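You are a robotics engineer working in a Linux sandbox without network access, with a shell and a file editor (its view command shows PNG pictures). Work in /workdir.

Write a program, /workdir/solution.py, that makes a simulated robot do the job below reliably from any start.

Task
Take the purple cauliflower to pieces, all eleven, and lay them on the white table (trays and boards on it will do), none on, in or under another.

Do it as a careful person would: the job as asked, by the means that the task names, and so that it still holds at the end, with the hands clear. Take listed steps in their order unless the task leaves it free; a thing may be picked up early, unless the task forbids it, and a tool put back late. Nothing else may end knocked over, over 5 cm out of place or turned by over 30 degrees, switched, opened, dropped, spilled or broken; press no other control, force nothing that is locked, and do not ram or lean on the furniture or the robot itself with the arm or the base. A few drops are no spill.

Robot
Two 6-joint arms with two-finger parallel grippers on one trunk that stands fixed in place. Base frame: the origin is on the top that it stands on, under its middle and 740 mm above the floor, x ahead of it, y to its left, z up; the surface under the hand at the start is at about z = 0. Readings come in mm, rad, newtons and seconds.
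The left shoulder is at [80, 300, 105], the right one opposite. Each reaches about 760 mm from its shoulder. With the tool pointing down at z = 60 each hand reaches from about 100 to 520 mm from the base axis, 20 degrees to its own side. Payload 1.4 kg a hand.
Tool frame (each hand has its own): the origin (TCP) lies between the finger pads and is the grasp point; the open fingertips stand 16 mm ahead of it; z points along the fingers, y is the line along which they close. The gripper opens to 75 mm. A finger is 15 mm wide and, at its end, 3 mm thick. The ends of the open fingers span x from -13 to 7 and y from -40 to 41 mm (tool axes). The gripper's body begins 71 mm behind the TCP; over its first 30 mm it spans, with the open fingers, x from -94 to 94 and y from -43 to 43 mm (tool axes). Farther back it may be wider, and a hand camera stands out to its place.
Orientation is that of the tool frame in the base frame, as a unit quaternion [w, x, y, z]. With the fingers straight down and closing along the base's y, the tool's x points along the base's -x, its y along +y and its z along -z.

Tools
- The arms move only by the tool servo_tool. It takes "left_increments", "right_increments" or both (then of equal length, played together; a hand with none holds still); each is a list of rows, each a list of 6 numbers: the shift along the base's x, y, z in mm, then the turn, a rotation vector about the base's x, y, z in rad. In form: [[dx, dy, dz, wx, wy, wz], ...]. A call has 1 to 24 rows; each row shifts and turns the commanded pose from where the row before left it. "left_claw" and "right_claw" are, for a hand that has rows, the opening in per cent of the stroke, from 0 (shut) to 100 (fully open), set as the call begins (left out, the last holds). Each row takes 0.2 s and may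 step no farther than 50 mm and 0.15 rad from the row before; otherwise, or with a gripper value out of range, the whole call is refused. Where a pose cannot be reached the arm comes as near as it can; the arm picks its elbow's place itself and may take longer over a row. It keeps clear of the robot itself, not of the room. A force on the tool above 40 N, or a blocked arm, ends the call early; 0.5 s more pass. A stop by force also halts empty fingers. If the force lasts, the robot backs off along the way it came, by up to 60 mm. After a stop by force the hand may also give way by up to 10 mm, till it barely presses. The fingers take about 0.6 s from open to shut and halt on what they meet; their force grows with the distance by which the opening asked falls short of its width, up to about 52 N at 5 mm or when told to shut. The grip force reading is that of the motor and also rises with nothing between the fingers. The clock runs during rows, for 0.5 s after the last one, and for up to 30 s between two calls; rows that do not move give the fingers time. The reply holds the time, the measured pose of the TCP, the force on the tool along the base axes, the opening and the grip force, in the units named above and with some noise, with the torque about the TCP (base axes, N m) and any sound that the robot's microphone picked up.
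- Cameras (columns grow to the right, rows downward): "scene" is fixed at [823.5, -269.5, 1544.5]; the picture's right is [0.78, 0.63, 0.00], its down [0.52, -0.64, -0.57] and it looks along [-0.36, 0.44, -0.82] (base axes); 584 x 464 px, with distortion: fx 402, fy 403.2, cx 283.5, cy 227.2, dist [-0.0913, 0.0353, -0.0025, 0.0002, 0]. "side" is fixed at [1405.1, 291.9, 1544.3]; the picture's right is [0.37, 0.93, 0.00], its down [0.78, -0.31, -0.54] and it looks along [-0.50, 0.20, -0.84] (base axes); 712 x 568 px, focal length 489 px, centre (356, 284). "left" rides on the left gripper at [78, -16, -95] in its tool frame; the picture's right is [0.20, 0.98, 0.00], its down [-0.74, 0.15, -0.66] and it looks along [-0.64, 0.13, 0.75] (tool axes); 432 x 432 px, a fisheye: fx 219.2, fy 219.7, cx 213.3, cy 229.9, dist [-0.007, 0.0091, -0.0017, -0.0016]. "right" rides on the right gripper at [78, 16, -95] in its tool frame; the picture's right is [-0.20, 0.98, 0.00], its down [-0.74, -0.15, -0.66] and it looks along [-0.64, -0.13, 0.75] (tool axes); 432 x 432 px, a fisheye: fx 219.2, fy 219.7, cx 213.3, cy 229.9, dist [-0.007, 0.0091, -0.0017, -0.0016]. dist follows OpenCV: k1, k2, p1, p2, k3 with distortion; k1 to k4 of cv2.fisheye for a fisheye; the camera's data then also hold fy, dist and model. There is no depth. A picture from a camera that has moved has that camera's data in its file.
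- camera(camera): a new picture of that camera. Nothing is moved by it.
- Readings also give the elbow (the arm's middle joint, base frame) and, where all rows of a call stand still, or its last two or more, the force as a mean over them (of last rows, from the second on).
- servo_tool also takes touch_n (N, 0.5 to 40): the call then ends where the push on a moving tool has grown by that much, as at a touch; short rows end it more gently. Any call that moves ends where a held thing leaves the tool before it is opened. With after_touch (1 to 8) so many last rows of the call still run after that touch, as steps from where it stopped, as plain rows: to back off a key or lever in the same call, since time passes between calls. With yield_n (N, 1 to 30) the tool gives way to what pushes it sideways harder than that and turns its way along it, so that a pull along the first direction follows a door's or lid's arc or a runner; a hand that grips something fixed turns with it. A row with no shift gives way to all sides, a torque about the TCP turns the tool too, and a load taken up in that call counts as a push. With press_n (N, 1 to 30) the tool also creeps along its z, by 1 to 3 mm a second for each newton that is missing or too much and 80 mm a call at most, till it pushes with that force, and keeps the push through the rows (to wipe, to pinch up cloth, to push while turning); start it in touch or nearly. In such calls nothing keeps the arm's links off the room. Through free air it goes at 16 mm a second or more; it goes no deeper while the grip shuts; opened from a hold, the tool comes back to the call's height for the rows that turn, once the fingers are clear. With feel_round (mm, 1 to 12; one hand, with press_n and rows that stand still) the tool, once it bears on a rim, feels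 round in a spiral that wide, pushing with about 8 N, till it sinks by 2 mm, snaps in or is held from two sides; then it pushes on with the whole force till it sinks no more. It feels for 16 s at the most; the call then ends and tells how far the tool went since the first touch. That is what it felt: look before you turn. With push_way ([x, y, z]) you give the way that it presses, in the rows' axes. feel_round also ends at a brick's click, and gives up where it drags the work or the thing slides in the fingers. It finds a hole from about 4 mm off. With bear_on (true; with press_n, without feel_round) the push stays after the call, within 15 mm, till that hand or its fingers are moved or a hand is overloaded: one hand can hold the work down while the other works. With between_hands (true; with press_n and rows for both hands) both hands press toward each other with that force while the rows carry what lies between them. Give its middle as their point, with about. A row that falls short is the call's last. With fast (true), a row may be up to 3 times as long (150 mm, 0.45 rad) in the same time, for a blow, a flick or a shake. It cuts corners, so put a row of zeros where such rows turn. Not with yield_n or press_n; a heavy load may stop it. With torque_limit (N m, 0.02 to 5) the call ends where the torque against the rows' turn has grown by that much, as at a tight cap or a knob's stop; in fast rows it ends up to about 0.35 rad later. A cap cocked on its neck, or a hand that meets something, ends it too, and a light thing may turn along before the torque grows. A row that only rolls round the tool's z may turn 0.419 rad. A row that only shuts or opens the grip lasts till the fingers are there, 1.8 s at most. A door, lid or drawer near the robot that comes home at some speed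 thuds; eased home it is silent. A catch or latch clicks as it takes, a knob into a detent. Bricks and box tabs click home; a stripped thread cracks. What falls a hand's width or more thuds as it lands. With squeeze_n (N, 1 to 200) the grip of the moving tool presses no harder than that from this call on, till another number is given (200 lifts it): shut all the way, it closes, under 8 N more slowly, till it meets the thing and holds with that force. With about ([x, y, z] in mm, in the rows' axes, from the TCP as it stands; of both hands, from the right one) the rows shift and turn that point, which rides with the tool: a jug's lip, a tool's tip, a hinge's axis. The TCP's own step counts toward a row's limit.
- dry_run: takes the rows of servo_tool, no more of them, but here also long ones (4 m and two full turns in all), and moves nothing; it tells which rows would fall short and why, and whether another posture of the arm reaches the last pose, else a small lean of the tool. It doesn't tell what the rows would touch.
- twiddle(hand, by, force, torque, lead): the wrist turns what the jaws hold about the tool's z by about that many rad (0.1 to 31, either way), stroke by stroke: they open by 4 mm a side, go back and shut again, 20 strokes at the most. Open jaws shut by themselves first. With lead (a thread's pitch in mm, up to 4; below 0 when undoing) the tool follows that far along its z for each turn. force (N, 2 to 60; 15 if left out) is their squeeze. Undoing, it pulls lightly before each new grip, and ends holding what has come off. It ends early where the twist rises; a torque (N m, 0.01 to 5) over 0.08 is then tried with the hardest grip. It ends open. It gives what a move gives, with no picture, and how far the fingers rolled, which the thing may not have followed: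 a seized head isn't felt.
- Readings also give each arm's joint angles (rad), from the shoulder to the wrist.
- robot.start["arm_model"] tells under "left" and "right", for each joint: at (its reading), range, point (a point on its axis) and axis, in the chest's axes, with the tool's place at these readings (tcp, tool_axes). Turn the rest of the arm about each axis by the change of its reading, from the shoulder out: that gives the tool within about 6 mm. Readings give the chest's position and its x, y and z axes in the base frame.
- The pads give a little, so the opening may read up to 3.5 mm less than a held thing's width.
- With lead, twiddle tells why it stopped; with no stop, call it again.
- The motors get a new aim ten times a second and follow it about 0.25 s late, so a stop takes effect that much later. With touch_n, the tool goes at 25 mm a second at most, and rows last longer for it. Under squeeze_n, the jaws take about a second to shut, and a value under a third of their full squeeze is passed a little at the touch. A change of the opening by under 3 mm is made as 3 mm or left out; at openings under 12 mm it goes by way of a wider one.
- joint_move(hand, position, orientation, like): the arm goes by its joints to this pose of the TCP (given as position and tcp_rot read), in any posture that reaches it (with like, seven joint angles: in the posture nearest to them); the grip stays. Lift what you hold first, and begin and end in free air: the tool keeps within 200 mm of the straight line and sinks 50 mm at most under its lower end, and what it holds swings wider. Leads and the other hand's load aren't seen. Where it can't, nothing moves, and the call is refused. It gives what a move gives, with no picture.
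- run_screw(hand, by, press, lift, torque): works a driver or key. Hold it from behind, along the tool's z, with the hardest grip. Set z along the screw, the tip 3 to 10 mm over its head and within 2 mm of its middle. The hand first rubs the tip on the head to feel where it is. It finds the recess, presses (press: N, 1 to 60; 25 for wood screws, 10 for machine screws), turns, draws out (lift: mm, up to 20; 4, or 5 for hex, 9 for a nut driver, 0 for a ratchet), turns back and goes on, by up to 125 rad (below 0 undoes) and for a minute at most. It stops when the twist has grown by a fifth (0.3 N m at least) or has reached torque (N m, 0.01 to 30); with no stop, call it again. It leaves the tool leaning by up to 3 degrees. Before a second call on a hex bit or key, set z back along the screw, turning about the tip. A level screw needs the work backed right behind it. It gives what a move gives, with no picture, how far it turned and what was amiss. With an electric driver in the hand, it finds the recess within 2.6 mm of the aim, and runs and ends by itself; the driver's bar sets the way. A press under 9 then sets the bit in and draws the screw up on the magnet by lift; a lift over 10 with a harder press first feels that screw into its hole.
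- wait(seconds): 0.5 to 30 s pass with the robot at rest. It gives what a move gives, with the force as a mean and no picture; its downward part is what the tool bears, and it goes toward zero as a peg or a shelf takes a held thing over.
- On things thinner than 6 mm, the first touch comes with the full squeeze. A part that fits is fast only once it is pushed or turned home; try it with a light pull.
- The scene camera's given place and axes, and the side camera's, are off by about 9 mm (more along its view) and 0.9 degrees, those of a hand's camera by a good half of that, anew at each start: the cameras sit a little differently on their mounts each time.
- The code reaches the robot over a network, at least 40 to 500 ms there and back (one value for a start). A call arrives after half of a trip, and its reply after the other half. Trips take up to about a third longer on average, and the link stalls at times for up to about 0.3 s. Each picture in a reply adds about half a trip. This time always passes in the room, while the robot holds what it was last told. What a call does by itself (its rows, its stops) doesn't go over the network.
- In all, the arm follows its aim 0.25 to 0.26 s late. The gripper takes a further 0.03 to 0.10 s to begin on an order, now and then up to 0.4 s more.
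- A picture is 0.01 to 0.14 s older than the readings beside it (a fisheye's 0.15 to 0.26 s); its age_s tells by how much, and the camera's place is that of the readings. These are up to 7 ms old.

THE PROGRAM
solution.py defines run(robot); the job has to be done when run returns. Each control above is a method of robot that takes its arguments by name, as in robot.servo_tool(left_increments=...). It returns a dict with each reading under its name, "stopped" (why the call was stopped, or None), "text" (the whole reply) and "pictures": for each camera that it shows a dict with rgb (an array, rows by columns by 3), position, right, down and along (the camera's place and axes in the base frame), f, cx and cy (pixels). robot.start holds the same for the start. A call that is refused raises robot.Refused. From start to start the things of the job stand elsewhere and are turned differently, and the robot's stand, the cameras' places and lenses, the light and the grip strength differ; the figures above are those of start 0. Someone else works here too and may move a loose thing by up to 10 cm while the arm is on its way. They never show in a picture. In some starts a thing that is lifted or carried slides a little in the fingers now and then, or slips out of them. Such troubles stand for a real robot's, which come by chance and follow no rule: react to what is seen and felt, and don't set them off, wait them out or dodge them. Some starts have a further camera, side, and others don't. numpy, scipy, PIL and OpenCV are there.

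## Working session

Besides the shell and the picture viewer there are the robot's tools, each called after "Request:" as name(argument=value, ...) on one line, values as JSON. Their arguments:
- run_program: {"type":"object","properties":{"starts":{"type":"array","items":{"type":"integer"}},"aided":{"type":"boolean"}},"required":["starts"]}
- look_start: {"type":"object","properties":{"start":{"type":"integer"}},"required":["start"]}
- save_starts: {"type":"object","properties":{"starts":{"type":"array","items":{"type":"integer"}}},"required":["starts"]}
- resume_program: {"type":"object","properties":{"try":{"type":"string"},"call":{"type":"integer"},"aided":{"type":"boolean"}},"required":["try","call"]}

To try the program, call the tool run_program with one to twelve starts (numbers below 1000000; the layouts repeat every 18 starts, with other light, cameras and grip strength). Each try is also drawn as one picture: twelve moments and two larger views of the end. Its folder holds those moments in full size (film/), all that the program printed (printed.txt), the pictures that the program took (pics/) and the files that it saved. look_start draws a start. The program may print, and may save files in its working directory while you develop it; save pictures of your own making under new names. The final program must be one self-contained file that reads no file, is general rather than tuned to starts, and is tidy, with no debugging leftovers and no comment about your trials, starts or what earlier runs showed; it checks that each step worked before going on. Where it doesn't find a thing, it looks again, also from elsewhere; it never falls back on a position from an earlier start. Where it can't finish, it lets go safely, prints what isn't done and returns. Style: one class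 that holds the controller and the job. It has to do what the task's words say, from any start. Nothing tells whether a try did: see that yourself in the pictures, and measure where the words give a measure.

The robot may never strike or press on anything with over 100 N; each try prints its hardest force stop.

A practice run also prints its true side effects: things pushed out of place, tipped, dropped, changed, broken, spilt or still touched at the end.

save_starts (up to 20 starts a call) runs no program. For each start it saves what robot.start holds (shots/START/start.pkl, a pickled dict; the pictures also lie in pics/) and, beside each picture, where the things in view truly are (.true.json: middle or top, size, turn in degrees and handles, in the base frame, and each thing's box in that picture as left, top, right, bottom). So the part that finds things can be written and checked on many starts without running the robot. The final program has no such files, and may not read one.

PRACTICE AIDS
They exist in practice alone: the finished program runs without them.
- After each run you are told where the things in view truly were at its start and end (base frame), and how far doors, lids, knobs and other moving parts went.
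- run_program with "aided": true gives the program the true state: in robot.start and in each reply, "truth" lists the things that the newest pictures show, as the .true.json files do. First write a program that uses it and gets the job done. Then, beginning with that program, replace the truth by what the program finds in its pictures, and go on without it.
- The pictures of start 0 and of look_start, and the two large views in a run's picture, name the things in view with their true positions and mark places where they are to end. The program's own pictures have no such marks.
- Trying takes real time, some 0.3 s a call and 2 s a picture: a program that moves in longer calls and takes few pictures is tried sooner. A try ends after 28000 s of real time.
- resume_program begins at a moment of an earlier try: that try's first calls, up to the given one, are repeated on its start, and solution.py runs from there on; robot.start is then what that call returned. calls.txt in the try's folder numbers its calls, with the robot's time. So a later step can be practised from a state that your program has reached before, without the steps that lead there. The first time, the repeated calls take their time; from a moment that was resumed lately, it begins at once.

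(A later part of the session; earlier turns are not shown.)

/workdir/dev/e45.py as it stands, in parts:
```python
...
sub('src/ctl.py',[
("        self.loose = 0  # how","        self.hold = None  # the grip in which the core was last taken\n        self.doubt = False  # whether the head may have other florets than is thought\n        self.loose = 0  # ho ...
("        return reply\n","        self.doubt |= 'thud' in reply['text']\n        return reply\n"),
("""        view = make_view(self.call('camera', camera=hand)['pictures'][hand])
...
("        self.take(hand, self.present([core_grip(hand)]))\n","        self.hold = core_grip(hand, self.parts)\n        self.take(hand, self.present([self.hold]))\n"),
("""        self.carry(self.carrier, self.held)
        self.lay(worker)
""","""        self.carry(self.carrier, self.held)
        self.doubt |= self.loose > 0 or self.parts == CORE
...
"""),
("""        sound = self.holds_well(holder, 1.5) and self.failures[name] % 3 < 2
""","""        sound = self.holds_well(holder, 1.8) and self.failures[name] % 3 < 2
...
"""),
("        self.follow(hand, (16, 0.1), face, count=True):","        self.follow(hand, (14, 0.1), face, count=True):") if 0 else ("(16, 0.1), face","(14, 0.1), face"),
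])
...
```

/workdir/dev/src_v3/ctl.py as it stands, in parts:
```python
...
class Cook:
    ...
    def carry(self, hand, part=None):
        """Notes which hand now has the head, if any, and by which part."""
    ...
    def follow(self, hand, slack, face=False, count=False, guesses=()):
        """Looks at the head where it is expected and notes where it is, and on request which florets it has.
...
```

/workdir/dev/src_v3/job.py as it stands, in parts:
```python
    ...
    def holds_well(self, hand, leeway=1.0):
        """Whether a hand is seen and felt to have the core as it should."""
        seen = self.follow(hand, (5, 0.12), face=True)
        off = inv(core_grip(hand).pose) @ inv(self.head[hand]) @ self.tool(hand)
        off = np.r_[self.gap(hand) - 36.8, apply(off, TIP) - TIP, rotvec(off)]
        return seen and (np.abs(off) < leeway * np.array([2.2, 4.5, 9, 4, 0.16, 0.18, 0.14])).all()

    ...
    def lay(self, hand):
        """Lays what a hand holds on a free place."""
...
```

```bash
cd /workdir && python - <<'E'
s=open('dev/e45.py').read()
a=s.index('("""        self.carry(self.carrier, self.held)\n        self.lay(worker)')
b=s.index('("""        sound = self.holds_well(holder, 1.5)')
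seg=s[a:b]
seg=seg.replace('""","""        self.carry','""",\'\'\'        self.carry').replace('self.doubt = False\n"""),','self.doubt = False\n\'\'\'),')
s=s[:a]+seg+s[b:]
s=s.replace('''("        self.follow(hand, (16, 0.1), face, count=True):","        self.follow(hand, (14, 0.1), face, count=True):") if 0 else ''','')
open('dev/e45.py','w').write(s)
E
cp -r src dev/src_v3b; python dev/e45.py && cat src/job.py
```

```text
    # -- finding things on the table

    def patches(self, hand):
        """The place and the size of each purple thing that a hand sees lying on the table, the largest first."""
        view, camera = self.picture(hand)
        eye, found = camera[:3, 3], []
        loads = [apply(self.tool(each), self.load[each]) for each in HANDS if len(self.load[each])]
        for blob in blobs(view, 25):
            spot = at_height(view, camera, blob.mean(0), 30)
            carried = any(norm(np.cross(points - eye, unit(spot - eye)), axis=1).min() < 35 for points in loads)
            if not carried and 40 < spot[0] < 760 and abs(spot[1]) < 440 and norm(spot - eye) < 3 * (eye[2] - 30):
                found.append((spot, len(blob) * (norm(spot - eye) / view.focal[0]) ** 2))
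        return sorted(found, key=lambda item: -item[1])

    def look_down(self, hand, target):
        """Takes an empty hand over a point of the table. Returns the patches that it sees."""
        self.travel(hand, self.eye_pose(hand, np.array([*target, 0.0]), 330), **{hand + '_claw': 100})
        return self.patches(hand)

    def room_at(self, spots):
        """How far places on the table are from the nearest loose piece."""
        return cdist(np.atleast_2d(spots)[:, :2], self.laid + [[-999, 0]]).min(1)

    def room_by_head(self, spots):
        """How far places on the table are from the middle of the head, if that lies there."""
        middle = apply(self.head['left'], [20, -37, 0])[:2] if self.head and not self.carrier else [-999, 0]
        return norm(np.atleast_2d(spots)[:, :2] - middle, axis=1)

    def identify(self, hand, spot, side):
        """Looks closely at a purple thing. True if it is the head, whose pose is then noted."""
        self.travel(hand, self.eye_pose(hand, spot, 215, side))
        view, camera = self.picture(hand)
        near = [blob for blob in blobs(view, 150) if norm(at_height(view, camera, blob.mean(0), spot[2]) - spot) < 130]
        if not near:
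            return False
        board = find_board(view, camera, spot) if 'D' in self.parts else None
        if board is not None:
            self.tray = board
            if (np.abs(apply(inv(board), at_height(view, camera, near[0].mean(0), 55))) - BOARD)[:2].max() > -30:
                board = None
        rests = [pose(BOARD * Z)] if board is not None else resting_poses(self.parts)
        T, B, score = recognise(view, camera, near[0], self.parts, rests, board)
        if score < 0.5:
            return False
        self.head = dict.fromkeys(HANDS, camera @ T)
        if B is not None:
            self.board = dict.fromkeys(HANDS, camera @ B)
        self.calibrate(hand)
        return True

    def compare(self, hand):
        """Has the other hand look at the head that one hand has just seen."""
        other, earlier = OTHER[hand], self.sighting(hand)
        self.park(hand)
        spot = apply(self.head[other], [20, -30, 35])
        self.travel(other, self.eye_pose(other, spot, 215))
        if self.follow(other, (20, 0.12), count=True):
            self.calibrate(other, earlier)
        self.tray = self.board.get(other, self.tray)

    def search(self):
        """Looks over the table, from more and more places, until the head is recognised."""
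        for target, side in (((300, 0), 0), ((450, 130), 0.7), ((450, -130), -0.7), ((230, 150), -0.7), ((230, -150), 0.7)):
            hand = HANDS[target[1] < 0]
            self.park(OTHER[hand])
            found = [spot for spot, size in self.look_down(hand, target) if size > 2600 or self.room_at(spot) > 60]
            for spot in found[:2]:
                if norm(spot - self.arm[hand].points[0]) > 580:
                    self.park(hand)
                    hand = OTHER[hand]
                if self.identify(hand, spot, side):
                    return None if self.pairs else self.compare(hand)
        raise Trouble('the head is not to be found')

    # -- taking hold

    def awkward(self, hand, head, grip, play=0.0):
        """How hard it is for an arm to come to a grip on a head that lies on the table, and to rock the tool there."""
        T = head @ grip.pose
        poses = [back(T, 60), pose(45 * Z) @ T] + [T @ about(TIP, [tilt * grip.side, rock, 0])
                                                   for tilt in (0, -play) for rock in (-play, play)]
        angles, margin = posture(self.arm[hand], np.array(poses))
        points = apply(np.array(poses[:3]), hand_points(grip.gap, self.nominal[hand][:3, 3]))
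        top = min(apply(head, SHAPE.bodies[name].points)[:, 2].min() for name in self.parts)
        fingers = np.arange(points.shape[1]) < len(finger_points(0))
        room = min(points[:, fingers, 2].min() - top + 14, points[:, ~fingers, 2].min() - top, elbow_room(points).min(),
                   elbow_room(forward(self.arm[hand], angles)[1][:, 2:]).min() - 30)
        return grip.fault + (max(0, 0.2 - margin.min()) / 0.06) ** 2 + (max(0, 14 - room) / 2) ** 2

    def choose(self, head, grips, play=0.0):
        """The cost, the hand and the grip that suit a lying head best."""
        return min(((self.awkward(hand, head, grip, play) + self.random.uniform(0, 0.1 + 0.5 * self.failures[grip.name]), hand, grip)
                    for hand in HANDS for grip in grips), key=lambda choice: choice[0])

    def approach(self, hand, grip, short=10):
        """Brings open fingers to just short of a grip on the head, looking on the way."""
        expected, parts = self.head[hand] @ grip.pose, self.parts
        self.travel(hand, self.nearest(hand, back(expected, (70 if self.carrier else 50) + short)), **{hand + '_claw': grip.gap / 0.75})
        face = grip.name == CORE
        if not self.follow(hand, (14, 0.1), face, count=True):
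            raise Trouble('the head is not where it was')
        surprise = np.array(apart(expected, self.head[hand] @ grip.pose))
        if self.parts != parts or (surprise > [55, 0.35]).any():
            raise Trouble('the head is not as it was')
        self.calibrate(hand)
        for distance in (25 + short, short):
            self.settle(hand, self.head[hand] @ back(grip.pose, distance), 1.0, 2)
            self.follow(hand, (4, 0.04), face)
        self.settle(hand, self.head[hand] @ back(grip.pose, short), 0.7, 3)

    def brace(self, hands):
        """Notes how hands that have the head stand before they are loaded."""
        self.stance = {hand: SimpleNamespace(tool=self.tool(hand), head=self.head[hand], sag=self.sag(hand)) for hand in hands}

    def exert(self, worker, force, point, tools=None):
        """Has a hand exert a force at a point, both in the head's frame, and the other one, if it holds, bear it."""
        paths = {}
        for hand, stance in self.stance.items():
            poses = tools if tools and hand == worker else [stance.tool]
            push = stance.head[:3, :3] @ force * (1 if hand == worker else -1)
            aims = [self.loaded(hand, T, push, apply(inv(T) @ stance.head, point), stance.sag) for T in poses]
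            paths[hand] = [between(self.aim[hand], aims[0], 0.5)] + aims
        return self.play(paths, 2)

    def work_in(self, hand, grip, force, rock=0.0, tilt=0.0):
        """Pushes the finger that stands in a seam deeper, rocking it in the seam's plane and tilted against the floret."""
        stance, tip = self.stance[hand], TIP + grip.side * Y * (self.gap(hand) / 2 + 1.5)
        point = apply(inv(self.head[hand]) @ self.tool(hand), tip)
        axes = (stance.head @ grip.pose)[:3, :3] @ rot(tilt * grip.side * X)
        turns = [axes @ rot(rock * share * Y) for share in [0] + [1, 0, -1, 0] * 2 * (rock > 0)]
        way = grip.pose[:3, 2] if self.carrier else unit(grip.pose[:3, 2] * [0.4, 0.8, 1])
        self.exert(hand, force * way, point, [pose(apply(stance.head, point) - R @ tip, R) for R in turns])

    def touch(self, hand, grip):
        """Shuts a hand lightly on the head."""
        self.approach(hand, grip, 24 if grip.name == CORE else 10)
        self.brace([hand] + [self.carrier] * bool(self.carrier))
        self.line(hand, self.offset(hand, self.head[hand] @ grip.pose), 4)
        if grip.push and self.carrier:
            self.work_in(hand, grip, 5)
        elif grip.push:
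            for _ in range(4):
                before = self.tool(hand)
                self.line(hand, back(self.aim[hand], -3.5), 4)
                if (inv(before) @ self.tool(hand))[2, 3] < 1.5:
                    break
        else:
            self.settle(hand, self.head[hand] @ grip.pose, 1.5, 2)
        self.jaws(hand, 0, 8, squeeze_n=7)
        if self.gap(hand) < 12:
            raise Trouble('the fingers met nothing')

    def pry(self, hand, grip):
        """Wedges the finger that stands in a seam deeper and deeper, until a floret comes loose.

        Returns how far that has pushed the head along."""
        self.work_in(hand, grip, grip.push, rock=0.16)
        start, slid = inv(self.tool(hand)) @ self.head[hand], 0 * Z
        for force, tilt in ((12, 0.05), (12, 0.1), (13, 0.15), (14, 0.2), (16, 0.2), (18, 0.25), (20, 0.25))[:4 if self.carrier else 7]:
            if self.loose or self.gap(hand) < 12 or norm(slid) > 55:
                break
            if force > 14:
                self.work_in(hand, grip, 3, tilt=tilt)
                self.jaws(hand, self.gap(hand) + 8, 4)
            self.jaws(hand, 0, 5 if force > 14 else 1, squeeze_n=7)
            self.work_in(hand, grip, force, rock=0.18, tilt=tilt)
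            slid = (apply(self.tool(hand) @ start, grip.tip) - apply(self.head[hand], grip.tip + 7 * Y)) * [1, 1, 0]
        self.exert(hand, 0 * Z, grip.tip, [self.head[hand] @ inv(self.stance[hand].head) @ self.tool(hand)])
        return slid

    def take(self, hand, grip):
        """Shuts a hand firmly on a floret or on the core."""
        self.touch(hand, grip)
        if grip.name == 'B' and self.carrier:
            self.pry(hand, grip)
        elif grip.push:
            if grip.push > 5:
                self.work_in(hand, grip, grip.push, rock=0.14)
            self.jaws(hand, 0, 4, squeeze_n=17)
            self.work_in(hand, grip, 0)
        else:
            self.jaws(hand, 0, 4, squeeze_n=17)
        self.jaws(hand, 0, 6, squeeze_n=min(28, BRUISE - abs(grip.pose[2, 1]) * PULL / 2) if grip.name in FLORETS else 52)
        pulling = self.held == CORE and not self.loose
        if self.gap(hand) < (GRIPS[grip.name][-1] - self.failures[grip.name] if pulling else 12):
            raise Trouble('the grip is too shallow')

    def let_go(self, hand):
        """Opens a hand and draws it back, rocking it at first so that a finger in a seam drags nothing along."""
        self.jaws(hand, self.gap(hand) + 14, 4)
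        self.load[hand] = np.empty((0, 3))
        self.play({hand: [back(self.aim[hand], 1.5 * i) @ about(TIP, 0.13 * np.sin(i * np.pi / 2) * Y) for i in range(1, 13)]})
        self.line(hand, back(self.aim[hand], 40), 12)

    def points_on(self, hand, name):
        """Points on a part of the head, in a tool's frame."""
        return apply(inv(self.tool(hand)) @ self.head[hand], SHAPE.bodies[CORE if name == STEM else name].points)

    def raise_up(self, hand, name):
        """Lifts what a hand has taken of the lying head. True if the whole head came along, False if one floret did."""
        lying, board, parts, points = dict(self.head), self.board, self.parts, self.points_on(hand, name)
        self.carry(hand, name)
        self.line(hand, pose(45 * Z) @ self.aim[hand], 7)
        rise = self.head[hand][2, 3] - lying[hand][2, 3]
        if self.gap(hand) > 10:
            seen = self.follow(hand, (8, 0.1), guesses=[lying[hand]])
            came = apply(self.head[hand], root_of(name))[2] - apply(lying[hand], root_of(name))[2] > rise / 2
            if name == STEM or (came if seen else not self.loose):
                return True
        self.carry(None)
        self.head, self.board = lying, board
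        if self.gap(hand) <= 10:
            raise Trouble('the fingers slid off')
        self.note_parts(parts.replace(name, ''))
        self.load[hand] = points
        return False

    # -- the first floret, which is pried off as the head lies

    def turn_head(self):
        """Drags the head round to where an arm can pry at it better."""
        grips, choices = grips_on('D', self.parts, (0, -0.2, 0.2, -0.4, 0.4, -0.6, 0.6, -0.8, 0.8)), []
        middle = apply(self.head['left'], [20, -37, 0])
        centre = self.tray[:3, 3] if self.board else middle
        shift = (centre + np.clip([300, 0, 0] - centre, -28, 28) - middle) * [1, 1, 0]
        for angle in np.radians([*range(-120, 0, 20), *range(20, 121, 20)]):
            motions = [pose(share * shift) @ about(middle, share * angle * Z) for share in np.linspace(0, 1, 11)]
            after = min(self.choose(motions[-1] @ self.head['left'], grips[:6], 0.2)[0], 30)
            for hand, grip in itertools.product(HANDS, grips):
                during = max(self.awkward(hand, M @ self.head[hand], grip) for M in motions[::5]) - 0.7 * grip.fault
                choices.append((during + after + abs(angle), hand, grip, motions))
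        _, hand, grip, motions = min(choices, key=lambda choice: choice[0])
        self.park(OTHER[hand])
        self.touch(hand, grip)
        self.work_in(hand, grip, 2)
        self.play({hand: [M @ self.aim[hand] for M in motions]}, 2)
        self.let_go(hand)
        self.head = dict.fromkeys(HANDS, motions[-1] @ self.head[hand])
        if not self.follow(hand, (12, 0.15)):
            raise Trouble('the head is not where it should be')

    def pry_off(self):
        """Wedges a finger in beside the topmost floret until that comes loose, and lays it down."""
        cost, hand, grip = self.choose(self.head['left'], grips_on('D', self.parts)[:6], 0.2)
        if cost > 3 + 2 * self.failures['D']:
            self.failures['D'] += 1
            return self.turn_head()
        self.park(OTHER[hand])
        self.touch(hand, grip)
        self.head = dict.fromkeys(HANDS, pose(self.pry(hand, grip)) @ self.head[hand])
        self.jaws(hand, 0, 6, squeeze_n=12)
        if not self.raise_up(hand, 'D'):
            return self.lay(hand)
        self.loose = 0
        self.line(hand, pose(-45 * Z) @ self.aim[hand], 7, touch_n=8)
        self.carry(None)
        raise Trouble('the topmost floret is still fast')

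    # -- the other florets, which one hand pulls off while the other holds the core

    def present(self, grips, pull=0):
        """Takes the head to where the free hand can best take one of some grips and pull there. Returns that grip."""
        carrier, free = self.carrier, OTHER[self.carrier]
        self.head[free] = self.head[carrier]
        hold, faults = inv(self.head[carrier]) @ self.tool(carrier), []
        holding = apply(hold, hand_points(self.gap(carrier) + 8, self.nominal[carrier][:3, 3]))
        for grip in grips:
            coming = hand_points(grip.gap, self.nominal[free][:3, 3])
            room = min(cdist(apply(back(grip.pose, way), coming), holding).min() for way in (-grip.push, 15, 40))
            faults.append(grip.fault + (max(0, 16 - room) / 4) ** 2 + self.random.uniform(0, self.failures[grip.name]))
        T, pick, _ = stage([self.arm[carrier], self.arm[free]], hold, np.array([grip.pose for grip in grips]), np.array(faults),
                           root_of(grips[0].name), pull, Z if self.held == CORE else 25 * self.head[carrier][2, :3], self.random,
                           self.angles(carrier))
        goal = self.nearest(carrier, T @ hold)
        if self.clearance(carrier, posture(self.arm[carrier], goal)[0], self.others(carrier)) < 15:
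            self.park(free)
        self.travel(carrier, goal)
        self.settle(carrier, goal, 3, 2)
        if self.held != CORE:
            swung = [self.tool(carrier) @ about(TIP, angle * Y) @ inv(self.tool(carrier)) for angle in (-0.5, -0.25, 0.25, 0.5)]
            if not self.follow(carrier, (8, 0.15)):
                self.follow(carrier, (8, 0.15), guesses=[swing @ self.head[carrier] for swing in swung])
        self.head[free] = self.head[carrier]
        return grips[pick]

    def pick_up(self, name):
        """Lifts the head by the floret that is next, or else by its stem."""
        cost, hand, grip = self.choose(self.head['left'], grips_on(name, self.parts) + stem_grips(self.parts))
        if cost > 40:
            raise Trouble('the head is out of reach')
        self.park(OTHER[hand])
        self.take(hand, grip)
        if not self.raise_up(hand, grip.name):
            self.lay(hand)

    def holds_well(self, hand, leeway=1.0):
        """Whether a hand is seen and felt to have the core as it should."""
        seen = self.follow(hand, (5, 0.12), face=True)
        off = inv(self.hold.pose) @ inv(self.head[hand]) @ self.tool(hand)
        off = np.r_[self.gap(hand) - 36.8, apply(off, TIP) - TIP, rotvec(off)]
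        return seen and (np.abs(off) < leeway * np.array([2.2, 4.5, 9, 4, 0.16, 0.18, 0.14])).all()

    def secure(self, hand):
        """Renews the hold on the core until it is sound; the other hand has the head meanwhile."""
        for _ in range(2):
            if self.loose or self.gap(OTHER[hand]) < 12:
                break
            self.hold = core_grip(hand, self.parts)
            self.jaws(hand, 50, 4)
            for _ in range(2):
                self.follow(hand, (4, 0.08), face=True)
                self.settle(hand, self.head[hand] @ self.hold.pose, 1.5, 2)
            self.jaws(hand, 0, 7, squeeze_n=10)
            self.jaws(hand, 0, 5, squeeze_n=52)
            if self.holds_well(hand):
                break
        if not 30 < self.gap(hand) < 43:
            raise Trouble('the hold on the core is not sound')
        self.carry(hand, CORE)

    def hand_over(self):
        """Has the free hand take the core, and the other one let go."""
        giver, hand = self.carrier, OTHER[self.carrier]
        self.hold = core_grip(hand, self.parts)
        self.take(hand, self.present([self.hold]))
        if not self.holds_well(hand):
            self.secure(hand)
        if self.loose and self.held in FLORETS:
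            name = self.held
            self.carry(hand, CORE)
            return self.pull_off(giver, name)
        self.carry(hand, CORE)
        self.let_go(giver)

    def pull(self, worker, name):
        """Pulls the hands apart along the head's z, harder and harder. True if a floret has come away."""
        self.brace(HANDS)
        root, grip = root_of(name), inv(self.head[worker]) @ self.tool(worker)
        roots = {hand: apply(inv(stance.tool) @ stance.head, root) for hand, stance in self.stance.items()}
        out = unit((root - HEART) * [1, 1, 0])

        def parted():
            return norm(apply(inv(self.head[worker]) @ self.tool(worker) @ inv(grip), root) - root)

        def wiggle(force):
            turns = [self.stance[worker].head @ about(root, 0.15 * way) @ grip for way in (Z, -Z, X, -X, Y, -Y, 0 * Z)]
            return self.exert(worker, force * (Z + 0.3 * out), root, turns)

        loose = 0
        for force, aside in [(force, 0) for force in (8, 14, 17, 19, 21, 23, 25, PULL)] + [(PULL - 2, way) for way in (0.3, -0.3)]:
            for hand, stance in self.stance.items():
                given = pose(apply(self.tool(hand), roots[hand]) - apply(stance.head, root))
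                stance.tool, stance.head = given @ stance.tool, given @ stance.head
            free = self.exert(worker, force * (Z + (aside + 0.3 * (name == 'E')) * out), root)
            for light in (10, 14) if self.loose > loose else ():
                free = free and (parted() > 40 or wiggle(light))
            loose = self.loose
            if not free:
                self.play({worker: [self.aim[worker]]}, 3)
            if not free or parted() > 40 or min(map(self.gap, HANDS)) < 8:
                break
        if parted() > (40 if self.loose else 110):
            return True
        if free:
            self.exert(worker, 0 * Z, root)
        return False

    def pull_off(self, worker, name):
        """Pulls off the floret that a hand has taken, and lays it down."""
        holder = OTHER[worker]
        points, head = self.points_on(worker, name), inv(self.tool(worker)) @ self.head[worker]
        parted = self.pull(worker, name)
        if self.gap(worker) < 8:
            raise Trouble('the floret slipped out of the fingers')
        if self.gap(holder) < 15:
            self.head = dict.fromkeys(HANDS, self.tool(worker) @ head)
            self.carry(worker, name)
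            if not self.loose or self.follow(worker, (8, 0.1)):
                raise Trouble('the core slipped out of the fingers')
            self.carry(None)
            self.head = {}
        elif not parted:
            raise Trouble('the floret does not come off')
        self.note_parts(self.parts.replace(name, ''))
        self.load[worker] = points
        self.carry(self.carrier, self.held)
        self.doubt |= self.loose > 0 or self.parts == CORE
        self.lay(worker)

    def inspect(self):
        """Has the free hand look which florets the held head still has."""
        free = OTHER[self.carrier]
        self.holds_well(self.carrier)
        lookout = self.present(lookouts(self.nominal[free]))
        self.travel(free, self.nearest(free, self.head[free] @ lookout.pose), **{free + '_claw': 100})
        self.follow(free, (14, 0.1), count=True)
        self.doubt = False

    def pick_off(self, name):
        """Takes a floret off the head that is held by its core."""
        holder, worker = self.carrier, OTHER[self.carrier]
        sound = self.holds_well(holder, 1.8) and self.failures[name] % 3 < 2
        sound &= GRIPS[name][4] > 0 or self.hold.depth == core_grip(holder, self.parts).depth
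        self.take(worker, self.present(grips_on(name, self.parts), PULL))
        if not sound and not self.loose:
            self.carry(worker, name)
            self.secure(holder)
        self.pull_off(worker, name)

    # -- laying down

    def free_place(self, hand):
        """A pose of the tool in which what it holds rests on the table or the board, apart from all else."""
        arm, others, points = self.arm[hand], self.others(hand), self.load[hand]
        spots = self.random.uniform([150, -260], [590, 260], (2500, 2))
        edge = (np.abs(apply(inv(self.tray), np.c_[spots, np.zeros(len(spots))])) - BOARD)[:, :2].max(1)
        out = unit(np.c_[spots - arm.points[0][:2], np.zeros(len(spots))])
        lean = self.random.uniform(0.1, 0.6, (len(spots), 1))
        R = frame(np.sin(lean) * out - np.cos(lean) * Z, np.cross(out, Z) * self.random.choice([-1, 1], (len(spots), 1)))
        T = pose(np.c_[spots - (R @ points.mean(0))[:, :2], BOARD[2] * (edge < 0) - (points @ R[:, 2].T).min(0)], R)
        angles, margin = posture(arm, T)
        room = self.room_at(spots) - 25 * (np.ptp(points, axis=0).max() > 75)
        room = np.minimum(room, self.room_by_head(spots) - 70)
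        cost = ((np.maximum(0, 110 - room) / 15) ** 2 + (np.maximum(0, 45 - np.abs(edge)) / 20) ** 2 + (edge < 0)
                + (np.maximum(0, 0.25 - np.minimum(margin, posture(arm, pose(70 * Z) @ T)[1])) / 0.05) ** 2
                + room.clip(0, 200) / 100 + norm(spots - [450, 1.2 * arm.points[0][1]], axis=1) / 200
                + 0.2 * np.abs(angles - self.angles(hand))[:, 5] - lean[:, 0])
        for i in np.argsort(cost)[:400]:
            if min(self.clearance(hand, posture(arm, P)[0], others, floor=-99) for P in (T[i], pose(70 * Z) @ T[i])) > 25:
                return T[i]
        raise Trouble('no free place on the table')

    def lay(self, hand):
        """Lays what a hand holds on a free place."""
        for _ in range(3):
            place = self.free_place(hand)
            self.travel(hand, pose(70 * Z) @ place)
            strays = [spot[:2] for spot, _ in self.patches(hand) if self.room_at(spot) > 45 and self.room_by_head(spot) > 90]
            self.laid += strays
            if cdist(strays + [[-999, 0]], [apply(place, self.load[hand].mean(0))[:2]]).min() > 75:
                break
        self.settle(hand, pose(25 * Z) @ place, 3, 2)
        for _ in range(2):
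            if self.tool(hand)[2, 3] > place[2, 3] + 6:
                self.line(hand, self.offset(hand, pose(-6 * Z) @ place), 5, touch_n=6)
        self.laid.append(apply(self.tool(hand), self.load[hand].mean(0))[:2])
        self.jaws(hand, self.gap(hand) + 30, 4)
        self.load[hand] = np.empty((0, 3))
        self.line(hand, pose(30 * Z) @ back(self.aim[hand], 45), 15)

    # -- the job

    def recover(self):
        """After a step that failed, finds out what the hands still have and frees the empty ones."""
        self.doubt = True
        if self.carrier and self.gap(self.carrier) < 8:
            self.carry(None)
        for hand in HANDS:
            if hand != self.carrier and (self.gap(hand) < 8 or not len(self.load[hand])) and self.gap(hand) < 73:
                self.let_go(hand)
                self.park(hand)
        if not self.carrier:
            self.head = {}

    def unload(self):
        """Has the hand that carries the head, or what is left of it, take it for a piece to lay down."""
        hand, points = self.carrier, self.load[self.carrier]
        self.park(OTHER[hand])
        self.carry(None)
        self.head, self.load[hand] = {}, points

    def step(self, name):
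        """Does what is next on the way to having a part lie loose on the table."""
        laden = [hand for hand in HANDS if hand != self.carrier and len(self.load[hand])]
        if laden:
            self.lay(laden[0])
        elif self.held == CORE and self.doubt:
            self.inspect()
        elif name == CORE:
            self.unload()
        elif not self.head:
            self.search()
        elif self.held == CORE:
            self.pick_off(name)
        elif self.carrier:
            self.hand_over()
        elif name == 'D':
            self.pry_off()
        else:
            self.pick_up(name)

    @staticmethod
    def attempt(action, *arguments):
        """Does something. False if it ran into trouble."""
        try:
            action(*arguments)
            return True
        except Trouble as trouble:
            print('Trouble:', trouble)
            return False

    def work(self):
        """Takes the florets off one by one, then lays the core down. One that fails again and again ends the job."""
        while self.failures[CORE] < TRIES:
            name = next((name for name in GRIPS if name in self.parts), CORE)
            name = name if self.failures[name] < TRIES else CORE
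            if name == CORE and not any(map(len, self.load.values())):
                break
            if not self.attempt(self.step, name):
                self.failures[name] += 1
                self.attempt(self.recover)
        for hand in HANDS:
            self.attempt(self.park, hand)
        if self.parts != CORE:
            print(f'Not done: {len(self.parts) - 1} florets are still on the core.')
```

```bash
cd /workdir && cat src/ctl.py src/grips.py src/stage.py
```

```text
# ---------------------------------------------------------------- the controller and the job

TRIES = 8  # for each part


class Trouble(Exception):
    """A step did not work."""


class Cook:
    """Drives both arms and does the job."""

    def __init__(self, robot):
        self.robot = robot
        self.now = dict(robot.start)
        self.random = np.random.default_rng(0)
        chest = pose(self.now['chest position'], np.array(self.now['chest axes']).T)
        self.ideal = {hand: make_arm(self.now['arm_model'][hand], chest) for hand in HANDS}  # the arms as they are read
        self.arm = dict(self.ideal)  # and as they are thought to be
        self.pairs, self.levels = [], []
        self.told = {hand: self.reading(hand) for hand in HANDS}  # the commanded poses
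        self.aim = dict(self.told)  # and where they truly lie
        self.nominal = {hand: inv(self.reading(hand)) @ make_view(self.now['pictures'][hand]).pose for hand in HANDS}
        self.mount = dict(self.nominal)
        self.mounts = {hand: [] for hand in HANDS}
        for hand in HANDS:
            self.check_mount(hand, make_view(self.now['pictures'][hand]))
        self.parts = FLORETS + CORE
        self.head = {}  # the head's pose as each hand has seen it
        self.board = {}  # and that of the board's top
        self.tray = pose([0, 9999, 0])  # the board's top, as last seen
        self.laid = []  # places of loose pieces on the table
        self.carrier = None  # the hand that carries the head
        self.held = None  # and the part by which it does so
        self.stance = {}
        self.failures = dict.fromkeys(self.parts + STEM, 0)
        self.load = {hand: np.empty((0, 3)) for hand in HANDS}  # points on what a hand carries, in its frame
        self.hold = None  # the grip in which the core was last taken
        self.doubt = False  # whether the head may have other florets than is thought
        self.loose = 0  # how many florets were heard to come loose and are not yet taken away

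    # -- readings

    def reading(self, hand):
        w, x, y, z = self.now[hand + '_tcp_rot']
        return pose(self.now[hand + '_position'], Rotation.from_quat([x, y, z, w]).as_matrix())

    def correction(self, hand, angles):
        """The motion that takes the tool from where it is read to where it is thought to be."""
        return forward(self.arm[hand], angles)[0] @ inv(forward(self.ideal[hand], angles)[0])

    def tool(self, hand):
        return self.correction(hand, self.angles(hand)) @ self.reading(hand)

    def angles(self, hand):
        return np.array(self.now[hand + '_joint angles'])[JOINTS]

    def gap(self, hand):
        return self.now[hand + '_finger_gap']

    def force(self, hand):
        return np.array(self.now.get(hand + '_mean force', self.now[hand + '_contact_force']))

    def call(self, control, **arguments):
        try:
            reply = getattr(self.robot, control)(**arguments)
        except self.robot.Refused as refusal:
            raise Trouble(f'a call was refused: {refusal}') from refusal
        before = self.tool(self.carrier or HANDS[0])
        if control == 'servo_tool':
            self.now = {key: value for key, value in self.now.items() if 'mean' not in key}
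        self.now.update(reply)
        if self.carrier:
            old = self.head[self.carrier]
            new = self.tool(self.carrier) @ inv(before) @ old
            self.head = {hand: shifted(new, old, T) for hand, T in self.head.items()}
        self.loose = max(0, self.loose + reply['text'].count('pop') - reply['text'].count('snap'))
        self.doubt |= 'thud' in reply['text']
        return reply

    # -- moving

    def as_read(self, hand, path):
        """The poses that an arm has to be told for its tool to go along a path."""
        angles, told = self.angles(hand), []
        for T in path:
            found = inverse(self.arm[hand], T, angles, -0.5)
            angles = angles if found is None else found
            told.append(inv(self.correction(hand, angles)) @ T)
        return told

    def play(self, paths, rest=0, **options):
        """Takes hands through lists of poses, together. False if the move was stopped."""
        length = max(map(len, paths.values())) + rest
        told = {hand: [self.told[hand]] + self.as_read(hand, path + path[-1:] * (length - len(path)))
                for hand, path in paths.items()}
        rows = {hand: [] for hand in paths}
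        for i in range(length):
            count = int(max(max(np.array(apart(*path[i:i + 2])) / [48, 0.145]) for path in told.values())) + 1
            for hand, path in told.items():
                A, B = path[i:i + 2]
                row = np.r_[B[:3, 3] - A[:3, 3], rotvec(B[:3, :3] @ A[:3, :3].T)] / count
                rows[hand] += [(row * (np.abs(row).max() > 0.002)).tolist()] * count
        for first in range(0, max(map(len, rows.values())), 24):
            chunk = {hand + '_increments': rows[hand][first:first + 24] for hand in paths}
            if self.call('servo_tool', **chunk, **options)['stopped']:
                for hand in paths:
                    self.told[hand], self.aim[hand] = self.reading(hand), self.tool(hand)
                return False
        for hand in paths:
            self.told[hand], self.aim[hand] = told[hand][-1], paths[hand][-1]
        return True

    def line(self, hand, goal, step=20, rest=1, **options):
        distance, angle = apart(self.aim[hand], goal)
        count = int(max(distance / step, angle / 0.12)) + 1
        return self.play({hand: [between(self.aim[hand], goal, (i + 1) / count) for i in range(count)]}, rest, **options)

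    def offset(self, hand, goal):
        """The aim that would bring the tool from where it is to a goal, the sag staying as it is."""
        return shifted(self.aim[hand], self.tool(hand), goal)

    def settle(self, hand, goal, within_mm=1.0, tries=4, **options):
        for _ in range(tries):
            distance, angle = apart(self.tool(hand), goal)
            if distance < within_mm and angle < 0.02:
                break
            self.line(hand, between(self.aim[hand], self.offset(hand, goal), 0.9), 8, **options)

    def sag(self, hand):
        """How far each joint is from its aim."""
        aim, now = (inverse(self.arm[hand], T, self.angles(hand), 0) for T in (self.aim[hand], self.tool(hand)))
        return np.zeros(6) if aim is None or now is None else aim - now

    def loaded(self, hand, goal, force, point, sag):
        """The aim at which the tool, held back at a goal, pushes with a force at one of its points."""
        angles = inverse(self.arm[hand], goal, self.angles(hand), -0.3)
        if angles is None:
            raise Trouble('a pose is out of reach')
        T, points, axes = forward(self.arm[hand], angles)
        return forward(self.arm[hand], angles + sag + np.cross(axes, apply(T, point) - points) @ force / STIFFNESS)[0]

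    def jaws(self, hand, gap, rows=4, **options):
        return self.play({hand: [self.aim[hand]] * rows}, **{hand + '_claw': float(np.clip(gap / 0.75, 0, 100))}, **options)

    def body(self, hand, angles, gap=75):
        """Points on a hand, and the middle line of its arm."""
        T, joints, _ = forward(self.arm[hand], angles)
        links = np.vstack([np.linspace(a, b, 6) for a, b in zip(joints[1:], joints[2:])])
        return apply(T, np.vstack([hand_points(gap, self.nominal[hand][:3, 3]), self.load[hand]])), links

    def clearance(self, hand, angles, others, gap=75, floor=None):
        """The least room between an arm in a posture and the table, the robot itself and the head."""
        points, links = self.body(hand, angles, gap)
        shoulder = self.arm[hand].points[0]
        if floor is None:
            floor = 55 if self.head else 110
        room = [points[:, 2].min() - floor, links[6:, 2].min() - 58, norm((links[-7] - shoulder)[:2]) - 90,
                elbow_room(points), elbow_room(links) - 35,
                norm(points - np.c_[np.tile(shoulder[:2], (len(points), 1)), points[:, 2].clip(0, 130)], axis=1).min() - 75,
                cdist(points, links[:8]).min() - 50, cdist(points, others[0]).min() - 35, cdist(links, others[1]).min() - 100,
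                cdist(points, others[1]).min() - 60, cdist(links, others[0]).min() - 60]
        if self.head and self.carrier != hand:
            local = apply(inv(self.head[hand]), points)
            near = local[norm(local - HEART, axis=1) < 130]
            room += [distance_to(SHAPE.bodies[name], near).min(initial=99) - 10 for name in self.parts]
        return min(room)

    def others(self, hand):
        other = OTHER[hand]
        return self.body(other, self.angles(other), self.gap(other))

    def solve(self, hand, goal):
        """Joint angles for a pose of the tool; None if it is out of reach."""
        arm = self.arm[hand]
        for seed in (self.angles(hand), arm.home, arm.home + 1.6 * np.eye(6)[5], arm.home - 1.6 * np.eye(6)[5]):
            angles = inverse(arm, goal, seed)
            if angles is not None:
                return angles
        return None

    def nearest(self, hand, goal):
        """A pose of the tool within reach that is near to a given one."""
        arm = self.arm[hand]
        if self.solve(hand, goal) is None and posture(arm, goal)[1] > -0.4:
            return forward(arm, posture(arm, goal)[0].clip(arm.limits[0] + 0.06, arm.limits[1] - 0.06))[0]
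        return goal

    def travel(self, hand, goal, **options):
        """Takes a hand to a pose through free air, by its joints."""
        arm, others = self.arm[hand], self.others(hand)
        first = inverse(arm, self.aim[hand], self.angles(hand))
        first, last = self.angles(hand) if first is None else first, self.solve(hand, goal)
        if last is None:
            raise Trouble('a pose is out of reach')

        def steps(way, size):
            return np.vstack([np.linspace(a, b, int(np.abs(b - a).max() / size) + 2)[1:] for a, b in zip(way, way[1:])])

        def room(angles):
            return self.clearance(hand, angles, others)

        def limited(angles):
            return np.clip(angles, arm.limits[0] + 0.03, arm.limits[1] - 0.03)

        def escape(angles):
            way = [angles]
            while len(way) < 9 and room(way[-1]) < 20:
                way.append(max(limited(way[-1] + 0.06 * unit(self.random.normal(size=(24, 6)))), key=room))
            return way

        for wanted in (15, 8, 0, -8):
            leaving, coming = escape(first), escape(last)[::-1]
            least = min(wanted, room(leaving[-1]) - 2, room(coming[0]) - 2)
            for attempt in range(200):
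                vias = np.linspace(leaving[-1], coming[0], 3 + attempt % 2)[1:-1]
                vias += self.random.normal(0, min(0.1 + attempt / 100, 0.7), vias.shape) * (attempt > 0)
                way = steps([leaving[-1], *limited(vias), coming[0]], 0.075)
                if all(room(angles) > least for angles in self.random.permutation(way)):
                    way = [*leaving[1:], *way, *coming[1:]][:-1]
                    if not self.play({hand: [forward(arm, angles)[0] for angles in way] + [goal]}, 2, **options):
                        raise Trouble('the arm was stopped on its way')
                    if (np.array(apart(self.tool(hand), goal)) > [60, 0.35]).any():
                        self.told[hand], self.aim[hand] = self.reading(hand), self.tool(hand)
                        raise Trouble('the arm did not arrive')
                    return
        raise Trouble('no free way')

    def park(self, hand):
        """Takes a hand up to its own side."""
        base = self.arm[hand].points[0]
        goal = pose([base[0] + 330, 1.05 * base[1], 250], frame([0.7, 0, -0.7], Y))
        if apart(self.aim[hand], goal)[0] > 1:
            self.travel(hand, goal, **{hand + '_claw': 100})

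    def carry(self, hand, part=None):
        """Notes which hand now has the head, if any, and by which part."""
        if self.carrier:
            self.load[self.carrier] = np.empty((0, 3))
        self.carrier, self.held, self.board = hand, part, {}
        if hand:
            points = np.vstack([SHAPE.bodies[name].points for name in self.parts])
            self.load[hand] = apply(inv(self.tool(hand)) @ self.head[hand], convex(points).points)

    def note_parts(self, parts):
        """Notes which parts the head still has."""
        self.loose = max(0, self.loose + min(0, len(parts) - len(self.parts)))
        self.parts = parts

    # -- seeing

    def check_mount(self, hand, view):
        """Notes how a hand's camera sits on it, going by the open fingers in its picture."""
        if self.gap(hand) > 70 and len(self.mounts[hand]) < 5:
            mount = true_mount(view, self.nominal[hand], self.gap(hand))
            if mount is not None:
                self.mounts[hand].append(mount)
                self.mount[hand] = min(self.mounts[hand][::-1], key=lambda a: sum(apart(a, b)[0] for b in self.mounts[hand]))

    def picture(self, hand):
        """A new picture from a hand, and the pose of its camera."""
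        picture = self.call('camera', camera=hand)['pictures'][hand]
        view = make_view(picture, np.split(apply(inv(self.mount[hand]), finger_points(self.gap(hand))), 2))
        self.check_mount(hand, view)
        return view, self.correction(hand, self.angles(hand)) @ view.pose @ inv(self.nominal[hand]) @ self.mount[hand]

    def sighting(self, hand):
        """Where the head is from a hand, and how that arm stands."""
        angles = self.angles(hand)
        return SimpleNamespace(hand=hand, angles=angles, head=inv(forward(self.arm[hand], angles)[0]) @ self.head[hand])

    def calibrate(self, hand, earlier=None):
        """Refines the arms' models by the head as a hand has just seen it, and as it was seen or is held by the other."""
        if self.carrier or earlier:
            self.pairs.append((self.sighting(hand), earlier or self.sighting(self.carrier)))
        if self.board:
            self.levels.append(self.sighting(hand))
        for each, errors in joint_errors(self.ideal, self.pairs, self.levels).items():
            before, angles = self.tool(each), inverse(self.arm[each], self.aim[each], self.angles(each), -0.5)
            self.arm[each] = SimpleNamespace(**{**vars(self.ideal[each]), 'home': self.ideal[each].home - errors})
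            self.aim[each] = self.correction(each, self.angles(each) if angles is None else angles) @ self.told[each]
            for poses in (self.head, self.board):
                if each in poses:
                    poses[each] = self.tool(each) @ inv(before) @ poses[each]
        self.share(hand)

    def share(self, hand):
        """Has both hands go by what one has seen of a head that lies on the table."""
        if not self.carrier:
            self.head = dict.fromkeys(HANDS, self.head[hand])
            self.board = dict.fromkeys(self.board, self.board.get(hand))

    def eye_pose(self, hand, target, distance, side=0.0):
        """A free pose from which a hand's camera looks down at a point."""
        others, choices = self.others(hand), []
        toward = unit((target - self.arm[hand].points[0]) * [1, 1, 0])
        for farther, swing, lean in itertools.product((0, 35, 70, 105), (0, 0.5, -0.5, 1, -1), (0.44, 0.18, 0.7, 0.95)):
            ahead = rot((side + swing) * Z) @ toward
            along = np.sin(lean) * ahead - np.cos(lean) * Z
            goal = pose(target - (distance + farther) * along, frame(along, ahead) @ rot(-0.3 * X)) @ inv(self.nominal[hand])
            angles = inverse(self.arm[hand], goal, self.arm[hand].home)
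            if angles is not None:
                choices.append((self.clearance(hand, angles, others), goal))
                if choices[-1][0] > 15:
                    return goal
        if not choices or max(room for room, _ in choices) < 5:
            raise Trouble('no place to look from')
        return max(choices, key=lambda choice: choice[0])[1]

    def follow(self, hand, slack, face=False, count=False, guesses=()):
        """Looks at the head where it is expected and notes where it is, and on request which florets it has.

        It goes by the cut face if told to or if that is what shows, else by the dome. False if it is not seen there."""
        view, camera = self.picture(hand)
        head, board, parts = self.head[hand], self.board.get(hand), self.parts
        starts = [inv(camera) @ H for H in (head, *guesses)]
        if face or unit(apply(inv(head), camera[:3, 3]) - [15, 0, 30])[1] > 0.55:
            T, score = max((track_face(view, T, parts, slack) for T in starts), key=lambda fit: fit[1])
            B = None
        else:
            if board is not None:
                P = inv(head) @ board
                board = inv(camera) @ head @ pose(P[:3, 3] * [1, 1, 0], rot(np.arctan2(P[1, 0], P[0, 0]) * Z))
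            if count:
                moved = [] if self.carrier else [aligned(view, starts[0], parts)]
                T, B, score, parts = recount(view, starts + moved, board, parts, self.loose, slack)
                if parts == CORE and self.held == CORE:
                    self.note_parts(parts)
                    return True
            else:
                T, B, score = max((track(view, T, board, parts, slack) for T in starts), key=lambda fit: fit[2])
        if score > 0.42:
            self.head[hand] = camera @ T
            self.note_parts(parts)
            if B is not None:
                self.board[hand] = camera @ B
            self.share(hand)
        return score > 0.42


# ---------------------------------------------------------------- grips, in the head's frame

# A floret comes off along z, so they are taken from the top down. For each: where the tip of the finger on its lower
# side goes, the way that the fingers point, the way to the other finger, the opening to come with, the force with
# which that tip is worked into a seam, and the least opening of a grip that goes deep enough to hold.
GRIPS = dict(
    D=([26, -43, 70], [-0.15, 0.2, -0.96], [-0.12, 1, 0], 49, 10, 12),
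    G=([-23, -15, 68], [0.24, 0.25, -0.94], [0.96, 0, 0.25], 39, 12, 19),
    B=([75, -13, 36], [-0.72, 0.23, -0.66], [-0.68, -0.05, 0.73], 50, 12, 22),
    I=([-36, -21, 19], [0.42, 0.25, -0.88], [0.9, 0.03, 0.43], 42, 5, 19),
    A=([56.5, -10, -10], [-0.98, 0.17, 0], Z, 52, 0, 19),
    C=([47, -27, -10], [-0.94, 0.34, 0], Z, 58, 0, 22),
    E=([55.5, -44, 26], [-0.16, 0.72, -0.67], [-0.82, 0.28, 0.49], 58, 0, 12),
    F=([24.5, -44.5, -10], [-0.53, 0.85, 0], Z, 58, 0, 22),
    H=([3, -45.5, -10], [-0.1, 1, 0], Z, 68, 0, 25),
    J=([-14.5, -36.5, -10], [0.47, 0.88, 0], Z, 64, 0, 25))
TAPER = 0.35  # rad from a tool's z to the middle line of its fingers


def both_rolls(middle, axes, lean=0.0, **rest):
    """The two grips that have their fingertips on either side of a point; side tells which finger is the lower one."""
    rolls = axes @ rot(-lean * Y), axes @ FLIP[:3, :3] @ rot(-lean * Y)
    return [SimpleNamespace(pose=pose(middle - R @ TIP, R), side=side, **rest) for side, R in zip((-1, 1), rolls)]


def grips_on(name, parts, swings=(0, -0.2, 0.2, -0.4, 0.4)):
    """Ways to take a floret, each with a measure of its faults."""
    tip, z, y, gap, push, _ = GRIPS[name]
    axes, grips = frame(z, y), []
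    pivot = tip + axes @ [0, gap / 2 + 1.5, -10 * (push == 0)]
    for swing in swings:
        R = axes @ rot(swing * Y)
        grips += both_rolls(pivot + R[:, 2] * 10 * (push == 0), R, TAPER * (y is Z), name=name, tip=np.array(tip, float), gap=gap,
                            push=push, fault=(swing / 0.3) ** 2)
    dome = np.isin(SHAPE.owner, list(parts))
    for grip in grips:
        in_view = dot(unit(apply(grip.pose, [78, 0, -140]) - SHAPE.cells[dome]), SHAPE.normals[dome]).clip(0).sum()
        grip.fault += (max(0, 350 - in_view) / 90) ** 2
        fingers = apply(grip.pose, np.vstack([finger_points(gap - 18, 5) - margin * X for margin in (0, 4)]))
        for other in set(parts) - {name, CORE} if not push else ():
            grip.fault += (max(0, 6 - distance_to(SHAPE.bodies[other], fingers).min()) / 2) ** 2
    return grips


def stem_grips(parts):
    """Ways to take the stem, with one pad on a cut face and the broad side of the fingers away from the florets."""
    grips = []
    for closing, aside in ((-Y, Z), (Z, -Y)):
        for lean in np.radians(np.arange(-90, 91, 15)):
            z = np.cos(lean) * X - np.sin(lean) * aside
            middle = (-41 if set(parts) & set('IJ') else -36) * X + 11.5 * closing + 5.5 * aside + 4 * z
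            grips += both_rolls(middle, frame(z, closing), name=STEM, gap=42, push=0, fault=5 + lean ** 2)
    return [grip for grip in grips if grip.pose[0, 0] > -0.1]


def core_grip(hand, parts):
    """How a hand holds the core: from the upright cut face, between its underside and the seat of floret D.

    While B is there, that seat is too narrow for more than the end of a finger."""
    depth = 15 if 'B' in parts else 19
    return both_rolls([16.5, -depth, 17.5], frame(-Y, Z), 0.3, name=CORE, gap=58, push=0, fault=0, depth=depth)[hand == 'left']


def lookouts(mount):
    """Poses of a hand, in the form of grips, in which its camera faces the dome."""
    along = -direction(78, 38)
    cameras = [pose(HEART - 215 * along, frame(along, rot(roll * along) @ X) @ rot(-0.3 * X)) for roll in np.arange(0, 6.2, 0.52)]
    return [SimpleNamespace(pose=camera @ inv(mount), name=CORE, gap=75, push=0, fault=0) for camera in cameras]


def root_of(name):
    return HEART + ROOT * SHAPE.axis.get(name, 0)


def resting_poses(parts):
    """The ways in which what is left of the head may lie on a level top, the steadiest first."""
    points = np.vstack([SHAPE.bodies[name].points for name in parts])
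    middle = np.average([SHAPE.bodies[name].middle for name in parts], 0, [1 + 1.5 * (name == CORE) for name in parts])
    ways = np.vstack([-Z, Y, SPHERE])
    height = ((points - middle) @ ways.T).max(0)
    steady = height < np.where(ways @ ways.T > 0.94, height, 999).min(1) + 1.5
    downs = [0, 1]
    for i in np.argsort(height):
        if steady[i] and (ways[downs] @ ways[i]).max() < 0.92:
            downs.append(i)
    return [pose((height[i] + middle @ ways[i]) * Z, frame(-ways[i], np.cross(ways[i], [1, 0, 0.01])).T) for i in downs]


# ---------------------------------------------------------------- where the two hands work together

PULL = 27  # N; no floret is pulled harder
BRUISE = 35.5  # N; nor does a finger press harder on one
LAG = 0.43  # rad; an arm counts as blocked when a joint is much farther than this from its aim
KNUCKLES = np.array([(0, 0, 16), (-90, -50, -70), (-90, 50, -70), (10, -55, -70), (10, 55, -70), (100, 0, -105),
                     (-80, 0, -205), (-10, 0, -205), (-45, -36, -205), (-45, 36, -205)], float)


def strain_cost(arm, T, point, force):
    """How awkward it is for an arm to reach tool poses and to pull there; also the middle line of the arm."""
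    angles, margin = posture(arm, T)
    bent = angles + strain(arm, angles, point, force)
    (_, joints, _), (sprung, sprung_joints, _) = forward(arm, angles), forward(arm, bent)
    away, away_margin = posture(arm, back(T, 70))
    margin = np.min([margin, away_margin, np.minimum(bent - arm.limits[0], arm.limits[1] - bent).min(1)], 0)
    points = np.concatenate([apply(T, KNUCKLES), apply(sprung, KNUCKLES), apply(sprung, [[0, 0, 70]])], 1)
    links = np.concatenate([joints[:, 2:], sprung_joints[:, 2:], forward(arm, away)[1][:, 2:]], 1)
    room = np.min([points[..., 2].min(1) - 80, links[..., 2].min(1) - 110, elbow_room(points) - 30, elbow_room(links) - 60], 0)
    jump = norm(sprung[:, :3, 3] - T[:, :3, 3], axis=1)
    cost = (np.maximum(0, 0.2 - margin) / 0.06) ** 2 + (np.maximum(0, -room) / 8) ** 2 + jump / 60
    cost += (np.maximum(0, np.maximum(np.abs(bent - angles).max(1), 0.8 * norm(bent - angles, axis=1)) - LAG) / 0.04) ** 2
    return cost, angles, np.concatenate([joints[:, 2:], (joints[:, 2:3] + joints[:, 3:4]) / 2], 1)


def stage(arms, hold, grips, faults, point, pull, up, random, near):
    """A pose of the head in which one arm, near to a posture, can hold it and the other can pull along its z at a point.

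    The longer up is, the more is it kept upright. Returns the pose, the number of the grip that the other arm takes, and the cost."""
    count = 4000
    T = pose(random.uniform([250, -120, 130], [500, 120, 280], (count, 3)), Rotation.random(count, random).as_matrix())
    picks = random.integers(len(grips), size=count)
    for spread in np.geomspace(0.5, 0.04, 7):
        force, heart = pull * T[:, :3, 2], apply(T, point)
        fits = strain_cost(arms[0], T @ hold, heart, -force), strain_cost(arms[1], T @ grips[picks], heart, force)
        room = norm(fits[0][2][:, :, None] - fits[1][2][:, None], axis=3).min((1, 2))
        cost = fits[0][0] + fits[1][0] + faults[picks] + (np.maximum(0, 130 - room) / 10) ** 2 + heart[:, 2] / 150
        cost += (heart[:, 1] / 150) ** 2 + (norm(up) - T[:, 2, :3] @ up) ** 2 + 0.15 * norm(fits[0][1] - near, axis=1)
        best = np.argsort(cost)[:int(300 * spread)]
        result = T[best[0]], picks[best[0]], cost[best[0]]
        parents = np.resize(best, 1500)
        T, picks, size = T[parents], picks[parents], spread * (np.arange(1500) >= len(best))[:, None]
        T = pose(T[:, :3, 3] + 100 * size * random.normal(size=(1500, 3)), rot(size * random.normal(size=(1500, 3))) @ T[:, :3, :3])
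        picks = np.where(random.random(1500) < 0.5 * size[:, 0], random.integers(len(grips), size=1500), picks)
    return result
```

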